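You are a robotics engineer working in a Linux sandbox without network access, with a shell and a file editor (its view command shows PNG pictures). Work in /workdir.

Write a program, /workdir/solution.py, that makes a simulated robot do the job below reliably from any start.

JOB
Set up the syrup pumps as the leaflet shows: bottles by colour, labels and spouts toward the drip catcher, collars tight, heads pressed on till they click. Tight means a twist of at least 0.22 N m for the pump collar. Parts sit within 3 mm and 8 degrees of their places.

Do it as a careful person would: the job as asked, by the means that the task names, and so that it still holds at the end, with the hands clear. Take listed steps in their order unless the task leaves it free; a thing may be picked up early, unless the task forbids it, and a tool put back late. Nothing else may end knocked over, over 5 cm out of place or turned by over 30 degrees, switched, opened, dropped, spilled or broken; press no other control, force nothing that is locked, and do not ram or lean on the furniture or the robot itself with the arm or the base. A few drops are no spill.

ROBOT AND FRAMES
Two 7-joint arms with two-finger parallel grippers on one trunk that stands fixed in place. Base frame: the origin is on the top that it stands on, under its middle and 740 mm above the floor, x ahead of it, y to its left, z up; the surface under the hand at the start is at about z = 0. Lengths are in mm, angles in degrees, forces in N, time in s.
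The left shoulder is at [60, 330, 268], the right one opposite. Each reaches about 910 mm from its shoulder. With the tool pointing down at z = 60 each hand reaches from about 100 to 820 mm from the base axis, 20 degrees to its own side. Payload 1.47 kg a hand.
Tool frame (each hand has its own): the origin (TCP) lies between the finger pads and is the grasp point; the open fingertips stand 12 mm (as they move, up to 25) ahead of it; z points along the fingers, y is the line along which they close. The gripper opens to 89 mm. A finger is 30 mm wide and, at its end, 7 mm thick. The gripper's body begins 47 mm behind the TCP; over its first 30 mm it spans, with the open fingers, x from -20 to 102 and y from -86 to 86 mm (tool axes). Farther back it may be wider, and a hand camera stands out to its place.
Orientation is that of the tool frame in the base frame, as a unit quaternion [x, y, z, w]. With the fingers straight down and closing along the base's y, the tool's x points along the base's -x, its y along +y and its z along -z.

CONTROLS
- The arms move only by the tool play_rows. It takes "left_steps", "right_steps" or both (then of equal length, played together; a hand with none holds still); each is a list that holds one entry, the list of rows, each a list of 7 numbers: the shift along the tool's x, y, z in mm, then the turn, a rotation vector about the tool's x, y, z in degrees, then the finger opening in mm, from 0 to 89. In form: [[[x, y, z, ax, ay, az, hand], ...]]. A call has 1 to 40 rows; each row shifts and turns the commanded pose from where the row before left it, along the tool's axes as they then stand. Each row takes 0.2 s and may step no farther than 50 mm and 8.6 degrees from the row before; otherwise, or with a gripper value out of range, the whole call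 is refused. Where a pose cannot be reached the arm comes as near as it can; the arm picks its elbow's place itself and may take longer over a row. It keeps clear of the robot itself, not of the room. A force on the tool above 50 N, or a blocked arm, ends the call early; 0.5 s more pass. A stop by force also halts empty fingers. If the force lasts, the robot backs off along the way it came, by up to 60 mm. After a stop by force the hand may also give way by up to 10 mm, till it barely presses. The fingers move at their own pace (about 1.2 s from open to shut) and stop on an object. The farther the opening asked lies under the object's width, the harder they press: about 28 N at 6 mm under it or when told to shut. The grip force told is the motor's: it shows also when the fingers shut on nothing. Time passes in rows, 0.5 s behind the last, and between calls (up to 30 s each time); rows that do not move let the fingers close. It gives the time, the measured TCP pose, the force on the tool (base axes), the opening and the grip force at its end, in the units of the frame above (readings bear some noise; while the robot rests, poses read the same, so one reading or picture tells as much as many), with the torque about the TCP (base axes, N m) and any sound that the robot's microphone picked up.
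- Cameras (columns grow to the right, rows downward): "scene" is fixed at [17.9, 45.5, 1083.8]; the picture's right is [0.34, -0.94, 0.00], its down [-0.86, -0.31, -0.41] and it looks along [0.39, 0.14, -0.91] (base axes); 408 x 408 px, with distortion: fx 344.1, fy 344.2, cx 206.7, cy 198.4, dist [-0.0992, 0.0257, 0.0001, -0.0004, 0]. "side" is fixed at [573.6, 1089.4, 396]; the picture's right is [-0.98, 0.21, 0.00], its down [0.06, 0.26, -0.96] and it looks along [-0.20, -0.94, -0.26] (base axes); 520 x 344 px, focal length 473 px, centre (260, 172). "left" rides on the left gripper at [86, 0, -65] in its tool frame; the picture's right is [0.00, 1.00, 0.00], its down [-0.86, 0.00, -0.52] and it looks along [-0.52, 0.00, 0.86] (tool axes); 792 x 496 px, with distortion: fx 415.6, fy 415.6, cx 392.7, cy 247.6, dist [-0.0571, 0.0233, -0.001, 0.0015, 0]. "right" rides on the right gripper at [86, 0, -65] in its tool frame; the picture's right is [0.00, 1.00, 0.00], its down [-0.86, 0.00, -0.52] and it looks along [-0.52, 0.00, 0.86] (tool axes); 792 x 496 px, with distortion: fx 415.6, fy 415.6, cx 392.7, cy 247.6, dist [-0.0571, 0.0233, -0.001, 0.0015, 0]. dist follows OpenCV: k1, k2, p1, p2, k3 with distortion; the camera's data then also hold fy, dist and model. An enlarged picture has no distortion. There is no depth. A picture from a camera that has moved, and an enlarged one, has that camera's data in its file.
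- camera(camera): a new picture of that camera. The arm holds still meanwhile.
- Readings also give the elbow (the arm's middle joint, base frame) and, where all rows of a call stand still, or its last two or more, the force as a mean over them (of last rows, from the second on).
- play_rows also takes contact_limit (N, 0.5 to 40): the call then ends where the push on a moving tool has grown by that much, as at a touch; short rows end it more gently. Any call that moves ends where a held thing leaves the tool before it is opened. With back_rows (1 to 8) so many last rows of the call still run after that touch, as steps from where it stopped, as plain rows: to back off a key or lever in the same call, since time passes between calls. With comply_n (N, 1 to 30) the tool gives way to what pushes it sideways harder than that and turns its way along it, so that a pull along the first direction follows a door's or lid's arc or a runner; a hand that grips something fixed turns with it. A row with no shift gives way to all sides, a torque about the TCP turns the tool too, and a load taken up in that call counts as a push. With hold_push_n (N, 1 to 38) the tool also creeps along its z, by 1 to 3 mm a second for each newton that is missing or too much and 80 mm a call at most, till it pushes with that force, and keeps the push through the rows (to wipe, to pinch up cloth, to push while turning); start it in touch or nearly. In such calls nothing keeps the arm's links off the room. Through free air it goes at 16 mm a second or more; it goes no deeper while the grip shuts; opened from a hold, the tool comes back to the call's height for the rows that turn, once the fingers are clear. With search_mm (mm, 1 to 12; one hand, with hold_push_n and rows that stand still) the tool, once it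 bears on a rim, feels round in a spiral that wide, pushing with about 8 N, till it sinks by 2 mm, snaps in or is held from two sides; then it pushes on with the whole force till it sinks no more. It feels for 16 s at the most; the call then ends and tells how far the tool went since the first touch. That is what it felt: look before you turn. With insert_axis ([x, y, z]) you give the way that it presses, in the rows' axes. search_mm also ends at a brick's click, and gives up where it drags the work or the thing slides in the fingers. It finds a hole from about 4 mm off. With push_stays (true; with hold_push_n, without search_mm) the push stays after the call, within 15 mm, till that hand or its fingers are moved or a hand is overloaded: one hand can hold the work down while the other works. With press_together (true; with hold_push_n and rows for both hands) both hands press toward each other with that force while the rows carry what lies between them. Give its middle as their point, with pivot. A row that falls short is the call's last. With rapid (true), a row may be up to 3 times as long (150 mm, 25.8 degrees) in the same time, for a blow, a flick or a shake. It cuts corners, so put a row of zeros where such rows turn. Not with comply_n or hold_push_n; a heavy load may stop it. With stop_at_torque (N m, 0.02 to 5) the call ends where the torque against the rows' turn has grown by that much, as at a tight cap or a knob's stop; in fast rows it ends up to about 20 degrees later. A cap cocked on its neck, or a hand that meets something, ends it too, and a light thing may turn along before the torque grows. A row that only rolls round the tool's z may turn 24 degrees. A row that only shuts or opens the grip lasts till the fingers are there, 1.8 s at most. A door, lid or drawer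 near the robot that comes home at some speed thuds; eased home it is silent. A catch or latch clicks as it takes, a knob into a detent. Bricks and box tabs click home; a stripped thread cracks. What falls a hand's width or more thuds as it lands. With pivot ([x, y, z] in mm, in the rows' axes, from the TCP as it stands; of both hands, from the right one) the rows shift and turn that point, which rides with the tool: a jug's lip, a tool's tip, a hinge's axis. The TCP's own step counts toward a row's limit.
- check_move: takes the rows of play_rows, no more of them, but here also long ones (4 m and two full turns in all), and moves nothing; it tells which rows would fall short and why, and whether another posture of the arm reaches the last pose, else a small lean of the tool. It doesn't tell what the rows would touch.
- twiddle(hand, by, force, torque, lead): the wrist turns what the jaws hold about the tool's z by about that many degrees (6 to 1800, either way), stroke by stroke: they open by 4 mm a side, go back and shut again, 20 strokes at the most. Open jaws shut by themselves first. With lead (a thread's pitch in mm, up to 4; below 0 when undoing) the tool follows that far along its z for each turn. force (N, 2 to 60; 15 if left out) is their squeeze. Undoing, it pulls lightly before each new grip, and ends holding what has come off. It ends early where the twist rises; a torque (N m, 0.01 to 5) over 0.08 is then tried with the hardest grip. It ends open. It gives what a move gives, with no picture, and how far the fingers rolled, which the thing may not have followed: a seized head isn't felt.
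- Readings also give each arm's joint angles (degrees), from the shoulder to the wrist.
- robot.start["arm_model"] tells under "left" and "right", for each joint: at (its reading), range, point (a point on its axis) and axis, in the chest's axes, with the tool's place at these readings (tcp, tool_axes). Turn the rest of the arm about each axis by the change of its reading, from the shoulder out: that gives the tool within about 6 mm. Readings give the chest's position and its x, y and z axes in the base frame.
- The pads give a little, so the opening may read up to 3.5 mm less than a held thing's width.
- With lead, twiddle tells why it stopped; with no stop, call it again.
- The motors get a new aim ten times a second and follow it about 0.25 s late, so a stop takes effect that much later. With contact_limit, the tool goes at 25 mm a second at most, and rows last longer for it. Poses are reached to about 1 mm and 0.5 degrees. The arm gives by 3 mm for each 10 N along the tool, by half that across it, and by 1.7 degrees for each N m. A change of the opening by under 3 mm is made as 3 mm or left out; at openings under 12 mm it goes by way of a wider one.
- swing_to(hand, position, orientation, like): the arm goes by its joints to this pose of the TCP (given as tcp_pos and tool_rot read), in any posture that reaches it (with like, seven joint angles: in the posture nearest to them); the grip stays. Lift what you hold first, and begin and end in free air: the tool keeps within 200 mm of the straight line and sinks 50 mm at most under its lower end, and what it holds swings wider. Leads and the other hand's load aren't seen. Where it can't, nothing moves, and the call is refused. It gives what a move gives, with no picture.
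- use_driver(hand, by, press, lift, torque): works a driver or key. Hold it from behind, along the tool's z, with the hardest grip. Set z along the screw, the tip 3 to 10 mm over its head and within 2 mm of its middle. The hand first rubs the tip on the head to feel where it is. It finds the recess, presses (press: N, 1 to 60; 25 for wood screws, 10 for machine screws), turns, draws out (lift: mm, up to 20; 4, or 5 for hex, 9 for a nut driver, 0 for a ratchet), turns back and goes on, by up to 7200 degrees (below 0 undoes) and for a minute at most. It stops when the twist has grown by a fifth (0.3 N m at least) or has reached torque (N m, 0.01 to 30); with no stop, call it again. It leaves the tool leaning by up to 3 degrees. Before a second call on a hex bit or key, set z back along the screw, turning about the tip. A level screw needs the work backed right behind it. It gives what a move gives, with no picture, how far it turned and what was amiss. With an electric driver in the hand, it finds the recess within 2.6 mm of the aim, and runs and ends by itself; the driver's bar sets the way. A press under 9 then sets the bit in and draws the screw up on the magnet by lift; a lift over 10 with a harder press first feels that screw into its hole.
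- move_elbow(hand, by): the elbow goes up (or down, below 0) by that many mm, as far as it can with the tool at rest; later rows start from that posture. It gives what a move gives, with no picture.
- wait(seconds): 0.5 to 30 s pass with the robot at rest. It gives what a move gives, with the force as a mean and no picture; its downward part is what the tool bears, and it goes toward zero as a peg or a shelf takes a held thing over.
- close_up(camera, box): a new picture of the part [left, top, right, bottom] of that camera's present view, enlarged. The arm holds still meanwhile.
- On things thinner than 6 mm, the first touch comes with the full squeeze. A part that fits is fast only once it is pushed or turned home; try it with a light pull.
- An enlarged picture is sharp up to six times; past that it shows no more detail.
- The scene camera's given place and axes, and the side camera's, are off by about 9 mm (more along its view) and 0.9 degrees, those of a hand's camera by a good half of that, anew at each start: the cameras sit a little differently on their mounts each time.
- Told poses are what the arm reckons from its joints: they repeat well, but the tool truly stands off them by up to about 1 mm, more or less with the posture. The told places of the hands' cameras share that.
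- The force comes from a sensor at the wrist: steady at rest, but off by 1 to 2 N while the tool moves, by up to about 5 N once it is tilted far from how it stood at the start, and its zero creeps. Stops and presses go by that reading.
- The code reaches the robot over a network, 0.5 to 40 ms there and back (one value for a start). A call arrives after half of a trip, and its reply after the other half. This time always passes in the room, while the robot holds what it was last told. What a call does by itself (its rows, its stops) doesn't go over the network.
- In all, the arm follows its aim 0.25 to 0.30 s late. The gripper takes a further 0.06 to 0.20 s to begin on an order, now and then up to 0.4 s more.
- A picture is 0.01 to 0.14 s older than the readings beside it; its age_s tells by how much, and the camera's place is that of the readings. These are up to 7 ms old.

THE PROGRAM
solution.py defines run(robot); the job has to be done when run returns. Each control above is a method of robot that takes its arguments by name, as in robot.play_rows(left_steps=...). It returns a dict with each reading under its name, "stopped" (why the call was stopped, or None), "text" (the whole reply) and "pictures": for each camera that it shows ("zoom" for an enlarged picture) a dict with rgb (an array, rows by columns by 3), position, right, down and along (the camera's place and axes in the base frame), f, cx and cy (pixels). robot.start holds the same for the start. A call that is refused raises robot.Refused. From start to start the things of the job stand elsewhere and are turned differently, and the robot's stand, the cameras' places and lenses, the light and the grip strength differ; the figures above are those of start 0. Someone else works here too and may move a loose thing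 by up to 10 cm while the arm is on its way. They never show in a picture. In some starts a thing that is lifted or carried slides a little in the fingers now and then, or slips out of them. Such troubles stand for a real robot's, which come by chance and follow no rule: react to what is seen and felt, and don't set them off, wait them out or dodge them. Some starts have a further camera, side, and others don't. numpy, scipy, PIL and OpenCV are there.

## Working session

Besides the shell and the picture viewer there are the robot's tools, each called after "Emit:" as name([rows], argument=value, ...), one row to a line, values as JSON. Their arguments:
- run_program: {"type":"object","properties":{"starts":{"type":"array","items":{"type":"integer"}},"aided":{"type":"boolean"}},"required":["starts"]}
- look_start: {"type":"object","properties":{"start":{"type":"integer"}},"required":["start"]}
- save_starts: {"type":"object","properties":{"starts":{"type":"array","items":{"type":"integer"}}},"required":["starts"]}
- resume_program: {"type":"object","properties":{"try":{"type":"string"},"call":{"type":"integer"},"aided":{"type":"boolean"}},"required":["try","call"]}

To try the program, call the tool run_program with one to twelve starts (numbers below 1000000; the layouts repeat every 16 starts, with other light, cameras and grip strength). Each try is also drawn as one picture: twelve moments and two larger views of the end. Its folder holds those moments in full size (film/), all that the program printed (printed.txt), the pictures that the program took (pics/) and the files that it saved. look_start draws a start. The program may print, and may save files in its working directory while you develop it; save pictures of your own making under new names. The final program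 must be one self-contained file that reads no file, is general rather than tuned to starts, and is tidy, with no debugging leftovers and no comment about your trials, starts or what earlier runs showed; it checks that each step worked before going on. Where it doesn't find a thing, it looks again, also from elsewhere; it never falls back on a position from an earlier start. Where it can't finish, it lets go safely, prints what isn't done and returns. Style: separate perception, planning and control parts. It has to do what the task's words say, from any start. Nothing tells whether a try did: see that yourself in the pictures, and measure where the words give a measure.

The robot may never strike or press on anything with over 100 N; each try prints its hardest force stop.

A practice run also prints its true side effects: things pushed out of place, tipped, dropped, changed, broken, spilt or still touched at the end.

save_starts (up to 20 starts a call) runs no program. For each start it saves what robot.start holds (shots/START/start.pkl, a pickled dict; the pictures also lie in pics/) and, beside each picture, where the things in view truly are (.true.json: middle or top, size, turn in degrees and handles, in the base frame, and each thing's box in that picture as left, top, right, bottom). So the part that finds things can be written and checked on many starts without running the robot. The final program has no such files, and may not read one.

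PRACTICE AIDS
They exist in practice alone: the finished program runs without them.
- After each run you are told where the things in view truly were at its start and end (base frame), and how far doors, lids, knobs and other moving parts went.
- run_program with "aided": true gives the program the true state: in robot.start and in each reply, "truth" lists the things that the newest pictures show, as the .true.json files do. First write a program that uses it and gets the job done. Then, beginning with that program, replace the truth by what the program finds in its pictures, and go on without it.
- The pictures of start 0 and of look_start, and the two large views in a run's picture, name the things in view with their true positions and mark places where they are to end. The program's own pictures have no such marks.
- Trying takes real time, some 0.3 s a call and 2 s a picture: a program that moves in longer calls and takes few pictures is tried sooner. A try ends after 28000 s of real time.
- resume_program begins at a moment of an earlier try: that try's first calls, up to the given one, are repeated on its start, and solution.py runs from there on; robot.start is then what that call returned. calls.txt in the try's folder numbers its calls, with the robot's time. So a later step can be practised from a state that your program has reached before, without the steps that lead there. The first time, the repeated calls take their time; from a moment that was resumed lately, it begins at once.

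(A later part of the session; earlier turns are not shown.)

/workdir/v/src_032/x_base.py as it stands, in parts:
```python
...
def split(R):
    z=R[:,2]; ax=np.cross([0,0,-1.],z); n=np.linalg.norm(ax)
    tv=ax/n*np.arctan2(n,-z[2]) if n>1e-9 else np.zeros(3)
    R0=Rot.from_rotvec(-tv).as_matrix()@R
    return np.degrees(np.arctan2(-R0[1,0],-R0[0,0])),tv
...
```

```bash
cd /workdir; cat src/g_job.py src/f_control.py
```

```text
# =============================================================================
# Control: looking, taking and carrying
# =============================================================================

ABOVE_ALL, PLAINLY_NEW = 350.0, 0.38


class Worker:
    """One arm at work among the things on the bench, while the other stays out of its way."""

    def __init__(self, robot):
        self.hand, self.idle = Hand(robot, "left"), Hand(robot, "right")
        self.bench = Bench()
        self.plan = None        # the one that is being carried out
        self.load = None        # the part in the fingers, posed in the tool's frame

    @property
    def carried(self):
        return self.load.at(self.hand.pose @ self.load.pose)

    def obstacles(self, *without, side=None):
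        return self.bench.things(*without) + robot_in_the_way(side or self.hand.side)

    def try_routes(self, hand, goal):
        """Goes to the goal by a clear route that the arm can follow; tells whether there was one."""
        for poses in itertools.islice(routes(hand.side, hand.aim, goal, hand.asked, self.obstacles(), self.load), 5):
            if hand.can_follow(poses):
                hand.go(poses)
                return True
        NOTE("no route", goal[:3, 3])
        return False

    def straighten(self):
        """Brings the arm back into its plain posture, in free air."""
        hand = self.hand
        goal = home(hand.side, np.clip(roll_of(hand.side, hand.aim), 60, 300))
        if not self.try_routes(hand, goal):
            hand.rise(goal[2, 3])
        if hand.pose[2, 3] > ABOVE_ALL - 10:
            hand.swing(goal)

    def reach(self, goal):
        """Goes to the goal, if need be in another posture; tells whether the arm got there."""
        if self.try_routes(self.hand, goal):
            return True
        if not self.hand.contorted:
            return False
        self.straighten()
        return self.try_routes(self.hand, goal)

    def travel(self, goal):
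        if not self.reach(goal):
            raise Setback(f"the {self.hand.side} arm has no clear way")

    def park(self):
        self.hand.asked = 20.0
        for goal in PARKING[self.hand.side]:
            self.travel(goal)
        self.hand, self.idle = self.idle, self.hand

    def make_room(self):
        """Lifts both hands above all things, and takes the right arm out of the way."""
        for hand in (self.hand, self.idle):
            hand.rise(ABOVE_ALL)
        self.hand, self.idle = self.idle, self.hand
        self.park()

    def use(self, side):
        """Makes this arm the one at work."""
        if side != self.hand.side:
            self.travel(home(self.hand.side))
            self.park()
            for goal in [*PARKING[side][-2::-1], home(side)]:
                self.travel(goal)
        if self.hand.contorted:
            self.straighten()

    def look_at(self, points, azimuth, distance, lean=0.0, margin=15.0):
        """Goes to where the camera sees the points, and returns that view; None if it gets to no such place."""
        hand = self.hand
        hand.asked = 89.0
        for tool in itertools.islice(vantages(hand.side, hand.camera, points, azimuth, distance, lean,
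                                              self.obstacles()), 3):
            if self.reach(tool):
                return hand.look(points, margin)
        return None

    def calibrate(self, fingers):
        """Looks at the caddy from all sides to learn how the camera sits; returns the views."""
        mount, caddy = self.hand.mount, self.bench.caddy
        inward = heading(SHOULDERS[self.hand.side] - caddy.middle)
        top = mapped(caddy.pose, lattice((-130, 0, 130), (-72, 0, 72), [CADDY_TOP + 1]))
        views = [self.look_at(top, inward + turn, distance, lean, 30.0) for turn, distance, lean
                 in ((125, 400, 0), (65, 300, -20), (0, 430, 10), (0, 260, 0), (-65, 420, -20), (-125, 300, 0))]
        views, before = [view for view in views if view], mount.error
        match = calibrate(mount, views, caddy, 4.0, self.bench.things(caddy), fingers)
        NOTE("calibrated", mount.error, match, len(views))
        if not match.good(0.72):
            mount.error = before
            raise Setback("the caddy does not show clearly")
        self.bench.move_station(upright(*match.pose[:2, 3], 0, yaw_of(match.pose)))
        return views

    def read_tags(self, views):
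        """Which colour goes into which pocket; where the tags do not show, the leaflet's order stands."""
        caddy, others = self.bench.caddy, self.bench.things(self.bench.caddy)
        view = self.look_at(mapped(caddy.pose, np.vstack(TAGS) - (0, 1, 0)), yaw_of(caddy.pose) + 90, 280)
        self.bench.colours = pocket_colours(caddy, [view] if view else views, others) or LEAFLET_COLOURS

    def look_at_side(self, bottle, turn):
        """A view of the side that faces -y after this turn of the bottle's frame; the view also corrects that frame."""
        side = bottle.pose @ twist(about_z=turn)
        patches = mapped(side, LABEL_PATCHES.reshape(-1, 3) - (0, 1, 0))
        if view := self.look_at(patches, yaw_of(side) + 90, 230, margin=60.0):
            if (match := self.sight(bottle, (4, 4, 0, 0, 0, 3), view)).good():
                bottle.pose = match.pose
        return view

    def read_label(self, bottle, views=()):
        """Looks at the bottle's sides, as far as the camera gets at them, till it is clear which bears the label."""
        if len(bottle.label_turns) > 1:
            narrow_label(bottle, views, self.bench.things(bottle))
        for turn in FACES:
            if turn in bottle.label_turns and len(bottle.label_turns) > 1 and (view := self.look_at_side(bottle, turn)):
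                narrow_label(bottle, [view], self.bench.things(bottle))

    def look_round(self, feet, size):
        """Views from three sides, as far as the camera gets there, of where a part of this size may be."""
        spot, extent = self.bench.free_point(feet.mean(0)), max(np.ptp(feet[:, :2], axis=0).max() / 2 + size, 55.0)
        inward = heading(SHOULDERS["left"] - spot)
        return [view for turn in (-95, 0, 95)
                if (view := self.look_at(spot[None], inward + turn, 230 + size, margin=extent))]

    def examine(self, feet, sure, views):
        """Looks for the missing parts at a place. If the camera can't get near, these views do."""
        bench = self.bench
        if bench.missing():
            close = self.look_round(feet, max(PARTS[name].radius for name in bench.missing()))
            spot = Thing("spot", SPRING, twist(*bench.free_point(feet.mean(0)) - SPRING.middle))
            bench.examine(feet, sure, close if len(close) > 1 else close + best_views(views, spot, bench.things(), 3))

    def find_again(self, part):
        """Looks how a part has come to rest that may have rolled since it was let go."""
        self.use("left")
        feet = feet_around(part.points * (1, 1, 0))
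        if views := self.look_round(feet, part.shape.radius):
            match = recognise(part.name, feet, views, self.bench.things(part) + ROBOT)
            NOTE("found again", part, match)
            if not match.good(TELLING[part.name] - LENIENCE):
                raise Setback(f"the {part.name} has rolled away")
            part.pose = match.pose

    def seek(self, views, near):
        """Looks wherever a missing part may have come to rest, the likely places first."""
        bench = self.bench
        novelties = bench.novelties(views) if bench.missing() else []
        NOTE("novelties", [(feet.mean(0), clearness) for feet, clearness in novelties])
        for feet, clearness in novelties:
            if clearness > PLAINLY_NEW:
                self.examine(feet, not bench.explains(feet), views)
        bench.find_standing(views)
        for feet in bench.hiding_places(near) + [feet for feet, clearness in novelties if clearness <= PLAINLY_NEW]:
            self.examine(feet, False, views)

    def look_over_table(self):
        """Yields ever more views of the table: one round of them, then another from elsewhere."""
        views = []
        self.use("left")
        for poses in SURVEYS:
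            self.hand.asked = 89.0
            views += [self.hand.look() for tool in poses if self.reach(tool)]
            if views:
                yield views

    def sort_stock(self, views):
        """Reads the bottles' colours and labels, and notes which parts are in their slots."""
        self.bench.name_bottles(views)
        for bottle in [part for part in self.bench.loose if part.name == "bottle" and part.standing]:
            self.read_label(bottle, views)
        self.bench.note_seated()

    def first_survey(self):
        """Finds all things, and how the camera sits."""
        for views in self.look_over_table():
            self.bench = bench = Bench()
            if bench.find_caddy(views):
                bench.find_fixtures(views)
                bench.find_standing(views)
                if not bench.missing():
                    break
        if not self.bench.caddy:
            raise Setback("the caddy does not show")
        self.read_tags(views + self.calibrate(self.hand.fingers_in(views)))
        bench.remember(views)
        self.sort_stock(views)

    def survey_again(self, near):
        """Finds what has moved or fallen, beginning near where something went wrong."""
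        bench, found = self.bench, False
        for views in self.look_over_table():
            if found := bench.find_station(views):
                bench.check_loose(views)
                bench.find_fixtures(views)
                self.seek(views, near)
                if not bench.missing():
                    break
        if not found:
            raise Setback("the caddy does not show")
        bench.doubt([])
        self.sort_stock(views)

    def sight(self, thing, spread, view=None, within=()):
        """The thing's match from where the hand is, near its expected pose. Within are the things that make it up."""
        view = view or self.hand.look(thing.points, 6 + max(spread[:3]))
        match = locate(thing, [view], spread, self.bench.things(thing, *within) + ([self.carried] if self.load else []))
        NOTE("sight", thing.name, match, untwist(inverse(thing.pose) @ match.pose))
        return match

    def has_hold(self):
        return self.hand.grips and abs(self.hand.opening - self.plan.hold.width) < 4

    def check_load(self, view=None):
        """Makes sure that the part is still in the fingers, and finds how it sits there."""
        hand, name = self.hand, self.load.name
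        if not self.has_hold():
            raise Setback(f"the {name} is not in the fingers")
        if not hand.mount.known:
            return
        view = view or hand.look(self.carried.points, 10)
        pinch = hand.pose @ twist(z=fingertips_ahead(hand.opening) - 6)
        match = fit(self.carried, [view], (2, 0, 0, 0, 0, 0), (0, 0.5, 0.3, 0.3, 0.7, 0.3), axes=pinch)
        NOTE("in hand", name, match, untwist(inverse(pinch) @ match.pose @ inverse(self.carried.pose) @ pinch), TRUE(name, self.carried.middle))
        for sunk in (3, 13, 23):
            if match.good(0.9 if sunk < 10 else 0.7):
                break
            slid = fit(self.carried.at(raised(self.carried.pose, -sunk)), [view], (4, 0, 6, 0, 6, 0),
                       (0, 0.5, 0, 0.5, 0, 0.5), axes=pinch)
            NOTE("slid" if slid.share > match.share + 0.1 else "no slide", name, slid, untwist(inverse(pinch) @ slid.pose @ inverse(self.carried.pose) @ pinch))
            match = slid if slid.share > match.share + 0.1 else match
        if not match.good(0.65 if name == "catcher" else 0.35, 10):
            raise Setback(f"the {name} does not sit in the fingers as it should")
        self.load.pose = inverse(hand.pose) @ match.pose

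    def approach(self, plan):
        """Goes to the plan's part and looks where exactly it is. Tells whether the plan still fits it."""
        self.plan, part, hold = plan, plan.part, plan.hold
        self.hand.asked = hold.width + hold.spare
        self.travel(backed_off(part, plan.grasp, APPROACH))
        if not self.hand.mount.known:
            return True
        view = self.hand.look(part.points, 10)
        match = self.sight(part, (4.2, 4.2, 0, 0, 0, 0 if part.standing and hold.alike == ANY_TURN else 4), view)
        if not match.good(0.5):
            raise Setback(f"the {part.name} is not where it was")
        part.pose = match.pose
        if part.name == "collar" and overturned(part, view, self.bench.things(part)):
            part.pose = part.pose @ END_OVER_END
            return False
        return True

    def take(self):
        """Grips the plan's part and lifts it."""
        hand, plan, part, hold = self.hand, self.plan, self.plan.part, self.plan.hold
        hand.move(backed_off(part, plan.grasp, 55))
        if hand.feel(plan.grasp, 6) and length(hand.pose[:3, 3] - plan.grasp[:3, 3]) > 2.5:
            raise Setback(f"the fingers met something beside the {part.name}")
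        hand.set_fingers(hold.width - hold.squeeze)
        if not self.has_hold():
            hand.set_fingers(hold.width + hold.spare)
            raise Setback(f"the fingers did not close on the {part.name}")
        self.load = part.at(inverse(hand.pose) @ part.pose)
        self.load.pose[1, 3] -= mapped(self.load.pose, UP * hold.height)[1]
        self.bench.loose.remove(part)
        hand.move(drawn_out(part, hold, hand.aim), 15)
        self.check_load()

    def holding_at(self, pose):
        """The tool's pose that brings the load to this pose."""
        return pose @ inverse(self.load.pose)

    def let_go(self, place):
        """Opens the fingers a little and draws the hand back. Returns the part, now loose at the place."""
        hand, part = self.hand, self.load.at(place)
        hand.set_fingers(self.plan.hold.width + (5 if part.name == "catcher" else 10))
        self.load = None
        self.bench.loose.append(part)
        hand.move(backed_off(part, hand.aim, RETREAT), 12)
        return part

    def set_down(self, place):
        """Lowers the load toward the place till it touches, and leaves it there. Returns the part."""
        if not self.hand.feel(self.holding_at(raised(place, 6)), 4):
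            self.hand.feel(self.holding_at(raised(place, -4)), 4)
        return self.let_go(place)

    def put_back(self):
        plan = self.plan
        if apart(self.carried.pose, plan.place) < 20:
            self.hand.rise(plan.release[2, 3] + plan.hold.hover)
        self.travel(drawn_out(plan.part, plan.hold, self.holding_at(plan.part.pose)))
        self.set_down(plan.part.pose)

    def put_down_here(self):
        self.set_down(raised(self.carried.pose, -lowest(self.carried)))

    def back_off(self):
        """After a setback: gets rid of what the hand still holds, and lifts it clear."""
        for way_out in (self.put_back, self.put_down_here):
            with contextlib.suppress(Setback):
                if self.load and self.hand.grips:
                    way_out()
        self.load = None
        self.bench.forget_near(self.hand.pose)
        with contextlib.suppress(Setback):
            self.hand.rise(max(self.hand.aim[2, 3] + 130, 260))
            self.hand.retrace(200.0)

# =============================================================================
# Control: one hand with its camera
# =============================================================================

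class Setback(Exception):
    """A step did not come off."""


class Impasse(Setback):
    """There is no way to go about a step."""


class Hand:
    """Moves one arm. Rows add to the commanded pose, so that pose is kept here as the aim."""

    def __init__(self, robot, side):
        self.robot, self.side, self.mount = robot, side, Mount()
        self._read(robot.start)
        self.aim, self.asked = self.pose, float(np.clip(self.opening, 0, 89))
        self.trail = collections.deque(maxlen=200)      # the poses it last went through
        picture = robot.start["pictures"][side]
        self.camera, self.lens = inverse(self.pose) @ camera_pose(picture), picture

    def _reading(self, name):
        return np.array(self.reply[f"{self.side}_{name}"], float)

    def _read(self, reply):
        self.reply, self.pose = reply, np.eye(4)
        self.pose[:3, :3] = Rotation.from_quat(self._reading("tool_rot")).as_matrix()
        self.pose[:3, 3] = self._reading("tcp_pos")

    def _order(self, control, **arguments):
        try:
            self._read(control(**arguments))
        except self.robot.Refused as refusal:
            raise Setback(f"the {self.side} arm refused an order") from refusal

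    @property
    def opening(self):
        return float(self._reading("opening"))

    @property
    def force(self):
        return self._reading("ft_force")

    def _rows(self, poses, start):
        return [[*map(float, untwist(inverse(first) @ second)), self.asked]
                for first, second in itertools.pairwise([start, *poses])]

    def _play(self, rows, **options):
        self._order(self.robot.play_rows, **{f"{self.side}_steps": [rows]}, **options)
        LOG(self, rows, options)
        return self.reply["stopped"]

    @property
    def fell_short(self):
        return any("out of reach" in key for key in self.reply)

    @property
    def heard(self):
        return str(self.reply.get("heard") or "")

    @property
    def grips(self):
        return self._reading("gripper_force") > 4 and self.opening > 3

    @property
    def contorted(self):
        """Whether the arm has drifted far from the plain posture in which the plans take it to be."""
        joints = self._reading("joint angles")
        return abs(joints[2]) > 50 or abs(180 + joints[6] * SENSES[self.side] - roll_of(self.side, self.pose)) > 60

    def can_follow(self, *legs):
        """Asks the robot whether the arm gets through these lists of poses, one after the other."""
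        for stride in itertools.count(1):
            poses = [pose for leg in legs for pose in leg[(len(leg) - 1) % stride::stride]]
            if len(poses) <= 40:
                break
        try:
            reply = self.robot.check_move(**{f"{self.side}_steps": [self._rows(poses, self.aim)]})
        except self.robot.Refused as refusal:
            NOTE("check refused", refusal)
            return False
        CHECKED(self, reply, poses)
        return "every row is in reach" in reply["text"]

    def follow(self, poses, **options):
        """Goes through the poses, one to a row, and rests. Returns why it was stopped, or None."""
        poses = list(poses) + ([] if options else [poses[-1]])
        for first in range(0, len(poses), 40):
            part = poses[first:first + 40]
            stopped = self._play(self._rows(part, self.aim), **options)
            self.trail += part[:np.argmin([length(untwist(inverse(self.pose) @ pose)) for pose in part]) + 1]
            if stopped or self.fell_short or "hold_push_n" in options:
                self.aim = self.pose
                return stopped or ("out of reach" if self.fell_short else None)
            self.aim = part[-1]
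        if not options and length(self.force) < 8:
            self.aim = self.aim @ twist(*0.3 * untwist(inverse(self.aim) @ self.pose))
        return None

    def go(self, poses):
        """Goes through the poses in free air."""
        if stopped := self.follow(poses):
            raise Setback(f"the {self.side} arm was stopped ({stopped.split(';')[0]})")

    def move(self, goal, pace=ROW_SHIFT):
        self.go(line(self.aim, goal, pace))

    def rise(self, z, pace=15.0):
        """Goes straight up toward the height, as far as the arm gets."""
        if (by := highest(self.side, self.aim, z) - self.aim[2, 3]) > 1:
            self.follow(line(self.aim, raised(self.aim, by), pace))

    def retrace(self, z):
        """Goes back along the way it came till it is at this height."""
        way = [self.aim]
        while self.trail and way[-1][2, 3] < z:
            way += line(way[-1], self.trail.pop(), 20.0)
        if len(way) > 1:
            self.go(way[1:])

    def feel(self, goal, limit, pace=4.0):
        """Goes straight toward the goal till the push has grown by the limit; tells whether it did."""
        stopped = self.follow(line(self.aim, goal, pace), contact_limit=limit)
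        if stopped and "force" not in stopped:
            raise Setback(f"the {self.side} arm was stopped ({stopped.split(';')[0]})")
        return bool(stopped)

    def press(self, force, rows, shift=(0.0, 0.0), **options):
        """Pushes straight down with the force, and meanwhile shifts by so much in the level."""
        poses = [twist(*np.multiply(shift, min(1.0, (row + 1) / max(rows - 2, 1)))) @ self.aim for row in range(rows)]
        self.follow(poses, hold_push_n=force, insert_axis=(-UP @ self.aim[:3, :3]).tolist(), **options)

    def screw(self, by, torque, lead):
        """Turns what lies between the fingers, stroke by stroke. Returns how far, and why it stopped."""
        self._order(self.robot.twiddle, hand=self.side, by=by, force=15, torque=torque, lead=lead)
        LOG(self, [], {})
        self.aim, self.asked = self.pose, self.opening
        return abs(self.reply.get("fingers rolled", 0.0)), self.reply["stopped"] or ""

    def swing(self, goal):
        """Goes by the joints to the goal, into a plain posture with the elbow up."""
        first = -heading(wrist_of(self.side, goal)) * SENSES[self.side]
        last = (roll_of(self.side, goal) - 180) * SENSES[self.side]
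        self._order(self.robot.swing_to, hand=self.side, position=goal[:3, 3].tolist(),
                    orientation=Rotation.from_matrix(goal[:3, :3]).as_quat().tolist(),
                    like=[first, 0.0, 0.0, 100.0, 0.0, 90.0, last])
        LOG(self, [], {"swing": 1})
        self.trail.clear()
        self.aim = self.pose

    def set_fingers(self, opening):
        self.asked = float(np.clip(opening, 0, 89))
        self._play([[0.0] * 6 + [self.asked]])

    def view_from(self, tool):
        """What the camera would take in with the tool at this pose; the picture itself is not new."""
        view = View(self.lens, self.mount, [Thing("fingers", Shape(finger_solids(self.opening)), tool)])
        view.told = tool @ self.camera
        return view

    def fingers_in(self, views):
        """The mean of whole views, posed in the tool's frame: the fingers stand out in it, and all else fades."""
        mean = sum(view.rgb.astype(np.float32) for view in views) / len(views)
        view = View({**self.lens, "rgb": mean.round().astype(np.uint8)}, self.mount)
        view.told = self.camera
        return view

    def look(self, points=None, margin=12.0):
        """A new picture, enlarged around the points if they are given."""
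        size = np.array(self.lens["rgb"].shape[1::-1])
        if points is None:
            picture = self.robot.camera(camera=self.side)["pictures"][self.side]
        else:
            view = self.view_from(self.pose)
            pixels = view.project(points)
            spare = margin * view.focal[0] / length(view.eye - points, axis=1).min()
            low, high = np.clip(pixels.min(0) - spare, 0, size - 40), np.clip(pixels.max(0) + spare, 40, size)
            low, high = np.minimum(low, high - 40), np.maximum(high, low + 40)
            picture = self.robot.close_up(camera=self.side, box=[*map(int, low), *map(int, high)])["pictures"]["zoom"]
        KEEP(self, picture)
        self.pose = camera_pose(picture) @ inverse(self.camera)
        return View(picture, self.mount, self.view_from(self.pose).in_the_way)
```

```bash
cd /workdir; ls runs/035_start85 runs/035_start85/film | head -40; ls runs/035_start85/pics | grep png | tail -330 | tr '\n' ' ' | cut -c1-3000; echo; grep -n -E "twiddle|swing|Refus|refus" runs/035_start85/calls.txt | head -40
```

```text
runs/035_start85:
calls.txt
film
film.png
pics
printed.txt
solution.py

runs/035_start85/film:
00_0s.png
01_60s.png
02_135s.png
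03_238s.png
04_378s.png
05_621s.png
06_1081s.png
07_1425s.png
08_1800s.png
09_2217s.png
10_2607s.png
11_3103s.png
1327_left.png 1330_left.png 1333_left.png 1336_left.png 1339_left.png 1342_left.png 1345_left.png 1348_left.png 134_zoom.png 1351_left.png 1354_left.png 1357_left.png 1360_left.png 1364_zoom.png 1369_left.png 1372_left.png 1375_left.png 1378_left.png 1381_left.png 1384_left.png 1387_left.png 1390_left.png 1393_left.png 1396_left.png 1399_left.png 139_zoom.png 1402_left.png 1405_left.png 1408_left.png 1411_left.png 1414_left.png 1417_zoom.png 1422_left.png 1425_left.png 1428_left.png 1431_left.png 1434_left.png 1437_left.png 143_zoom.png 1440_left.png 1443_left.png 1446_left.png 1449_left.png 1452_left.png 1455_left.png 1458_left.png 1461_left.png 1464_left.png 1467_left.png 1471_zoom.png 1476_left.png 1479_left.png 1482_left.png 1485_left.png 1488_left.png 1491_left.png 1494_left.png 1497_left.png 1500_left.png 1503_left.png 1506_left.png 1509_left.png 1512_left.png 1515_left.png 1518_left.png 151_zoom.png 1521_left.png 1524_zoom.png 1529_left.png 1532_left.png 1535_left.png 1538_left.png 1541_left.png 1544_left.png 1547_left.png 154_zoom.png 1550_left.png 1553_left.png 1556_left.png 1559_left.png 1562_left.png 1565_left.png 1568_left.png 1571_left.png 1574_left.png 1577_zoom.png 1583_left.png 1586_left.png 1589_left.png 1592_left.png 1595_left.png 1598_left.png 1601_left.png 1604_left.png 1607_left.png 1610_left.png 1613_left.png 1616_left.png 1619_left.png 1622_left.png 1625_left.png 1628_left.png 162_zoom.png 1631_zoom.png 1636_left.png 1639_left.png 1642_left.png 1645_left.png 1648_left.png 1651_left.png 1654_left.png 1657_left.png 1660_left.png 1663_left.png 1666_left.png 1669_left.png 1672_left.png 1675_left.png 1678_left.png 1681_left.png 1684_zoom.png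 1689_left.png 168_zoom.png 1692_left.png 1695_left.png 1698_left.png 1702_left.png 1705_left.png 1708_left.png 1711_left.png 1714_left.png 1717_left.png 171_zoom.png 1720_left.png 1723_left.png 1726_left.png 1729_left.png 1732_left.png 1735_left.png 1738_zoom.png 177_zoom.png 180_zoom.png 185_zoom.png 190_zoom.png 193_zoom.png 202_zoom.png 205_zoom.png 210_zoom.png 215_zoom.png 218_zoom.png 225_zoom.png 229_zoom.png 234_zoom.png 238_zoom.png 244_zoom.png 252_zoom.png 257_zoom.png 261_zoom.png 266_zoom.png 270_zoom.png 276_zoom.png 279_zoom.png 284_zoom.png 287_zoom.png 293_zoom.png 298_zoom.png 303_zoom.png 306_zoom.png 315_zoom.png 320_zoom.png 323_zoom.png 328_zoom.png 331_zoom.png 340_zoom.png 344_zoom.png 349_zoom.png 352_zoom.png 361_zoom.png 366_zoom.png 369_zoom.png 374_zoom.png 377_zoom.png 383_zoom.png 387_zoom.png 392_zoom.png 395_zoom.png 400_zoom.png 405_zoom.png 410_zoom.png 413_zoom.png 418_zoom.png 422_zoom.png 427_zoom.png 430_zoom.png 436_zoom.png 440_zoom.png 445_zoom.png 448_zoom.png 456_zoom.png 459_zoom.png 472_zoom.png 476_zoom.png 482_zoom.png 488_left.png 491_left.png 494_left.png 497_left.png 500_left.png 503_left.png 506_left.png 509_left.png 512_left.png 515_left.png 518_left.png 521_left.png 524_left.png 527_left.png 530_left.png 533_left.png 537_zoom.png 540_zoom

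44:44 51.6 s swing_to
90:90 143.2 s swing_to
136:136 239.7 s swing_to
217:217 399.0 s swing_to
256:256 543.7 s twiddle
257:257 556.5 s twiddle
297:297 722.9 s twiddle
298:298 758.3 s twiddle
299:299 771.1 s twiddle
339:339 925.3 s twiddle
340:340 938.1 s twiddle
695:695 1588.0 s swing_to
731:731 1624.6 s swing_to
787:787 1754.7 s swing_to
823:823 1791.3 s swing_to
884:884 1918.1 s swing_to
920:920 1954.6 s swing_to
976:976 2086.9 s swing_to
1012:1012 2124.2 s swing_to
```

```bash
cd /workdir; cat > x/mont.py <<'EOF'
import sys,glob,os,re
from PIL import Image,ImageDraw
d=sys.argv[1]; lo,hi=int(sys.argv[2]),int(sys.argv[3]); kind=sys.argv[4] if len(sys.argv)>4 else 'zoom'
fs=sorted([f for f in glob.glob(d+'/pics/*_%s.png'%kind) if lo<=int(os.path.basename(f).split('_')[0])<=hi],key=lambda f:int(os.path.basename(f).split('_')[0]))
n=len(fs); cols=int(sys.argv[5]) if len(sys.argv)>5 else 6; w=1560//cols
rows=(n+cols-1)//cols
M=Image.new('RGB',(cols*w,rows*w))
for i,f in enumerate(fs):
    im=Image.open(f).convert('RGB'); im.thumbnail((w,w)); ImageDraw.Draw(im).text((3,3),os.path.basename(f),fill=(255,255,0)); M.paste(im,((i%cols)*w,(i//cols)*w))
M.save('/workdir/v/m.png'); print(n,M.size)
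EOF
python3 x/mont.py runs/035_start85 440 1260 zoom 7; sed -n 680,740p runs/035_start85/calls.txt | tr '\n' ';'
```

```text
59 (1554, 1998)
680 1543.2 s check_move;681 1543.8 s check_move;682 1544.3 s check_move;683 1552.8 s play_rows;684 1556.4 s play_rows;685 1557.1 s check_move;686 1565.6 s play_rows;687 1568.0 s play_rows;688 1570.3 s play_rows;689 1571.8 s play_rows;690 1572.7 s play_rows;691 1574.5 s play_rows;692 1579.6 s play_rows;693 1579.8 s check_move;694 1586.4 s play_rows;695 1588.0 s swing_to;696 1588.1 s check_move;697 1592.4 s play_rows;698 1592.4 s camera;699 1592.5 s check_move;700 1595.6 s play_rows;701 1595.6 s camera;702 1595.7 s check_move;703 1598.7 s play_rows;704 1598.7 s camera;705 1598.7 s check_move;706 1601.1 s play_rows;707 1601.1 s camera;708 1601.2 s check_move;709 1603.1 s play_rows;710 1603.1 s camera;711 1603.2 s check_move;712 1605.3 s play_rows;713 1605.3 s camera;714 1605.4 s check_move;715 1607.3 s play_rows;716 1607.3 s camera;717 1607.4 s check_move;718 1609.4 s play_rows;719 1609.4 s camera;720 1609.4 s check_move;721 1611.4 s play_rows;722 1611.4 s camera;723 1611.5 s check_move;724 1613.4 s play_rows;725 1613.5 s camera;726 1613.5 s check_move;727 1615.5 s play_rows;728 1615.5 s camera;729 1615.6 s check_move;730 1623.8 s play_rows;731 1624.6 s swing_to;732 1624.7 s check_move;733 1633.3 s play_rows;734 1634.0 s play_rows;735 1634.1 s camera;736 1634.1 s check_move;737 1636.3 s play_rows;738 1636.3 s camera;739 1636.3 s check_move;740 1638.5 s play_rows;
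```

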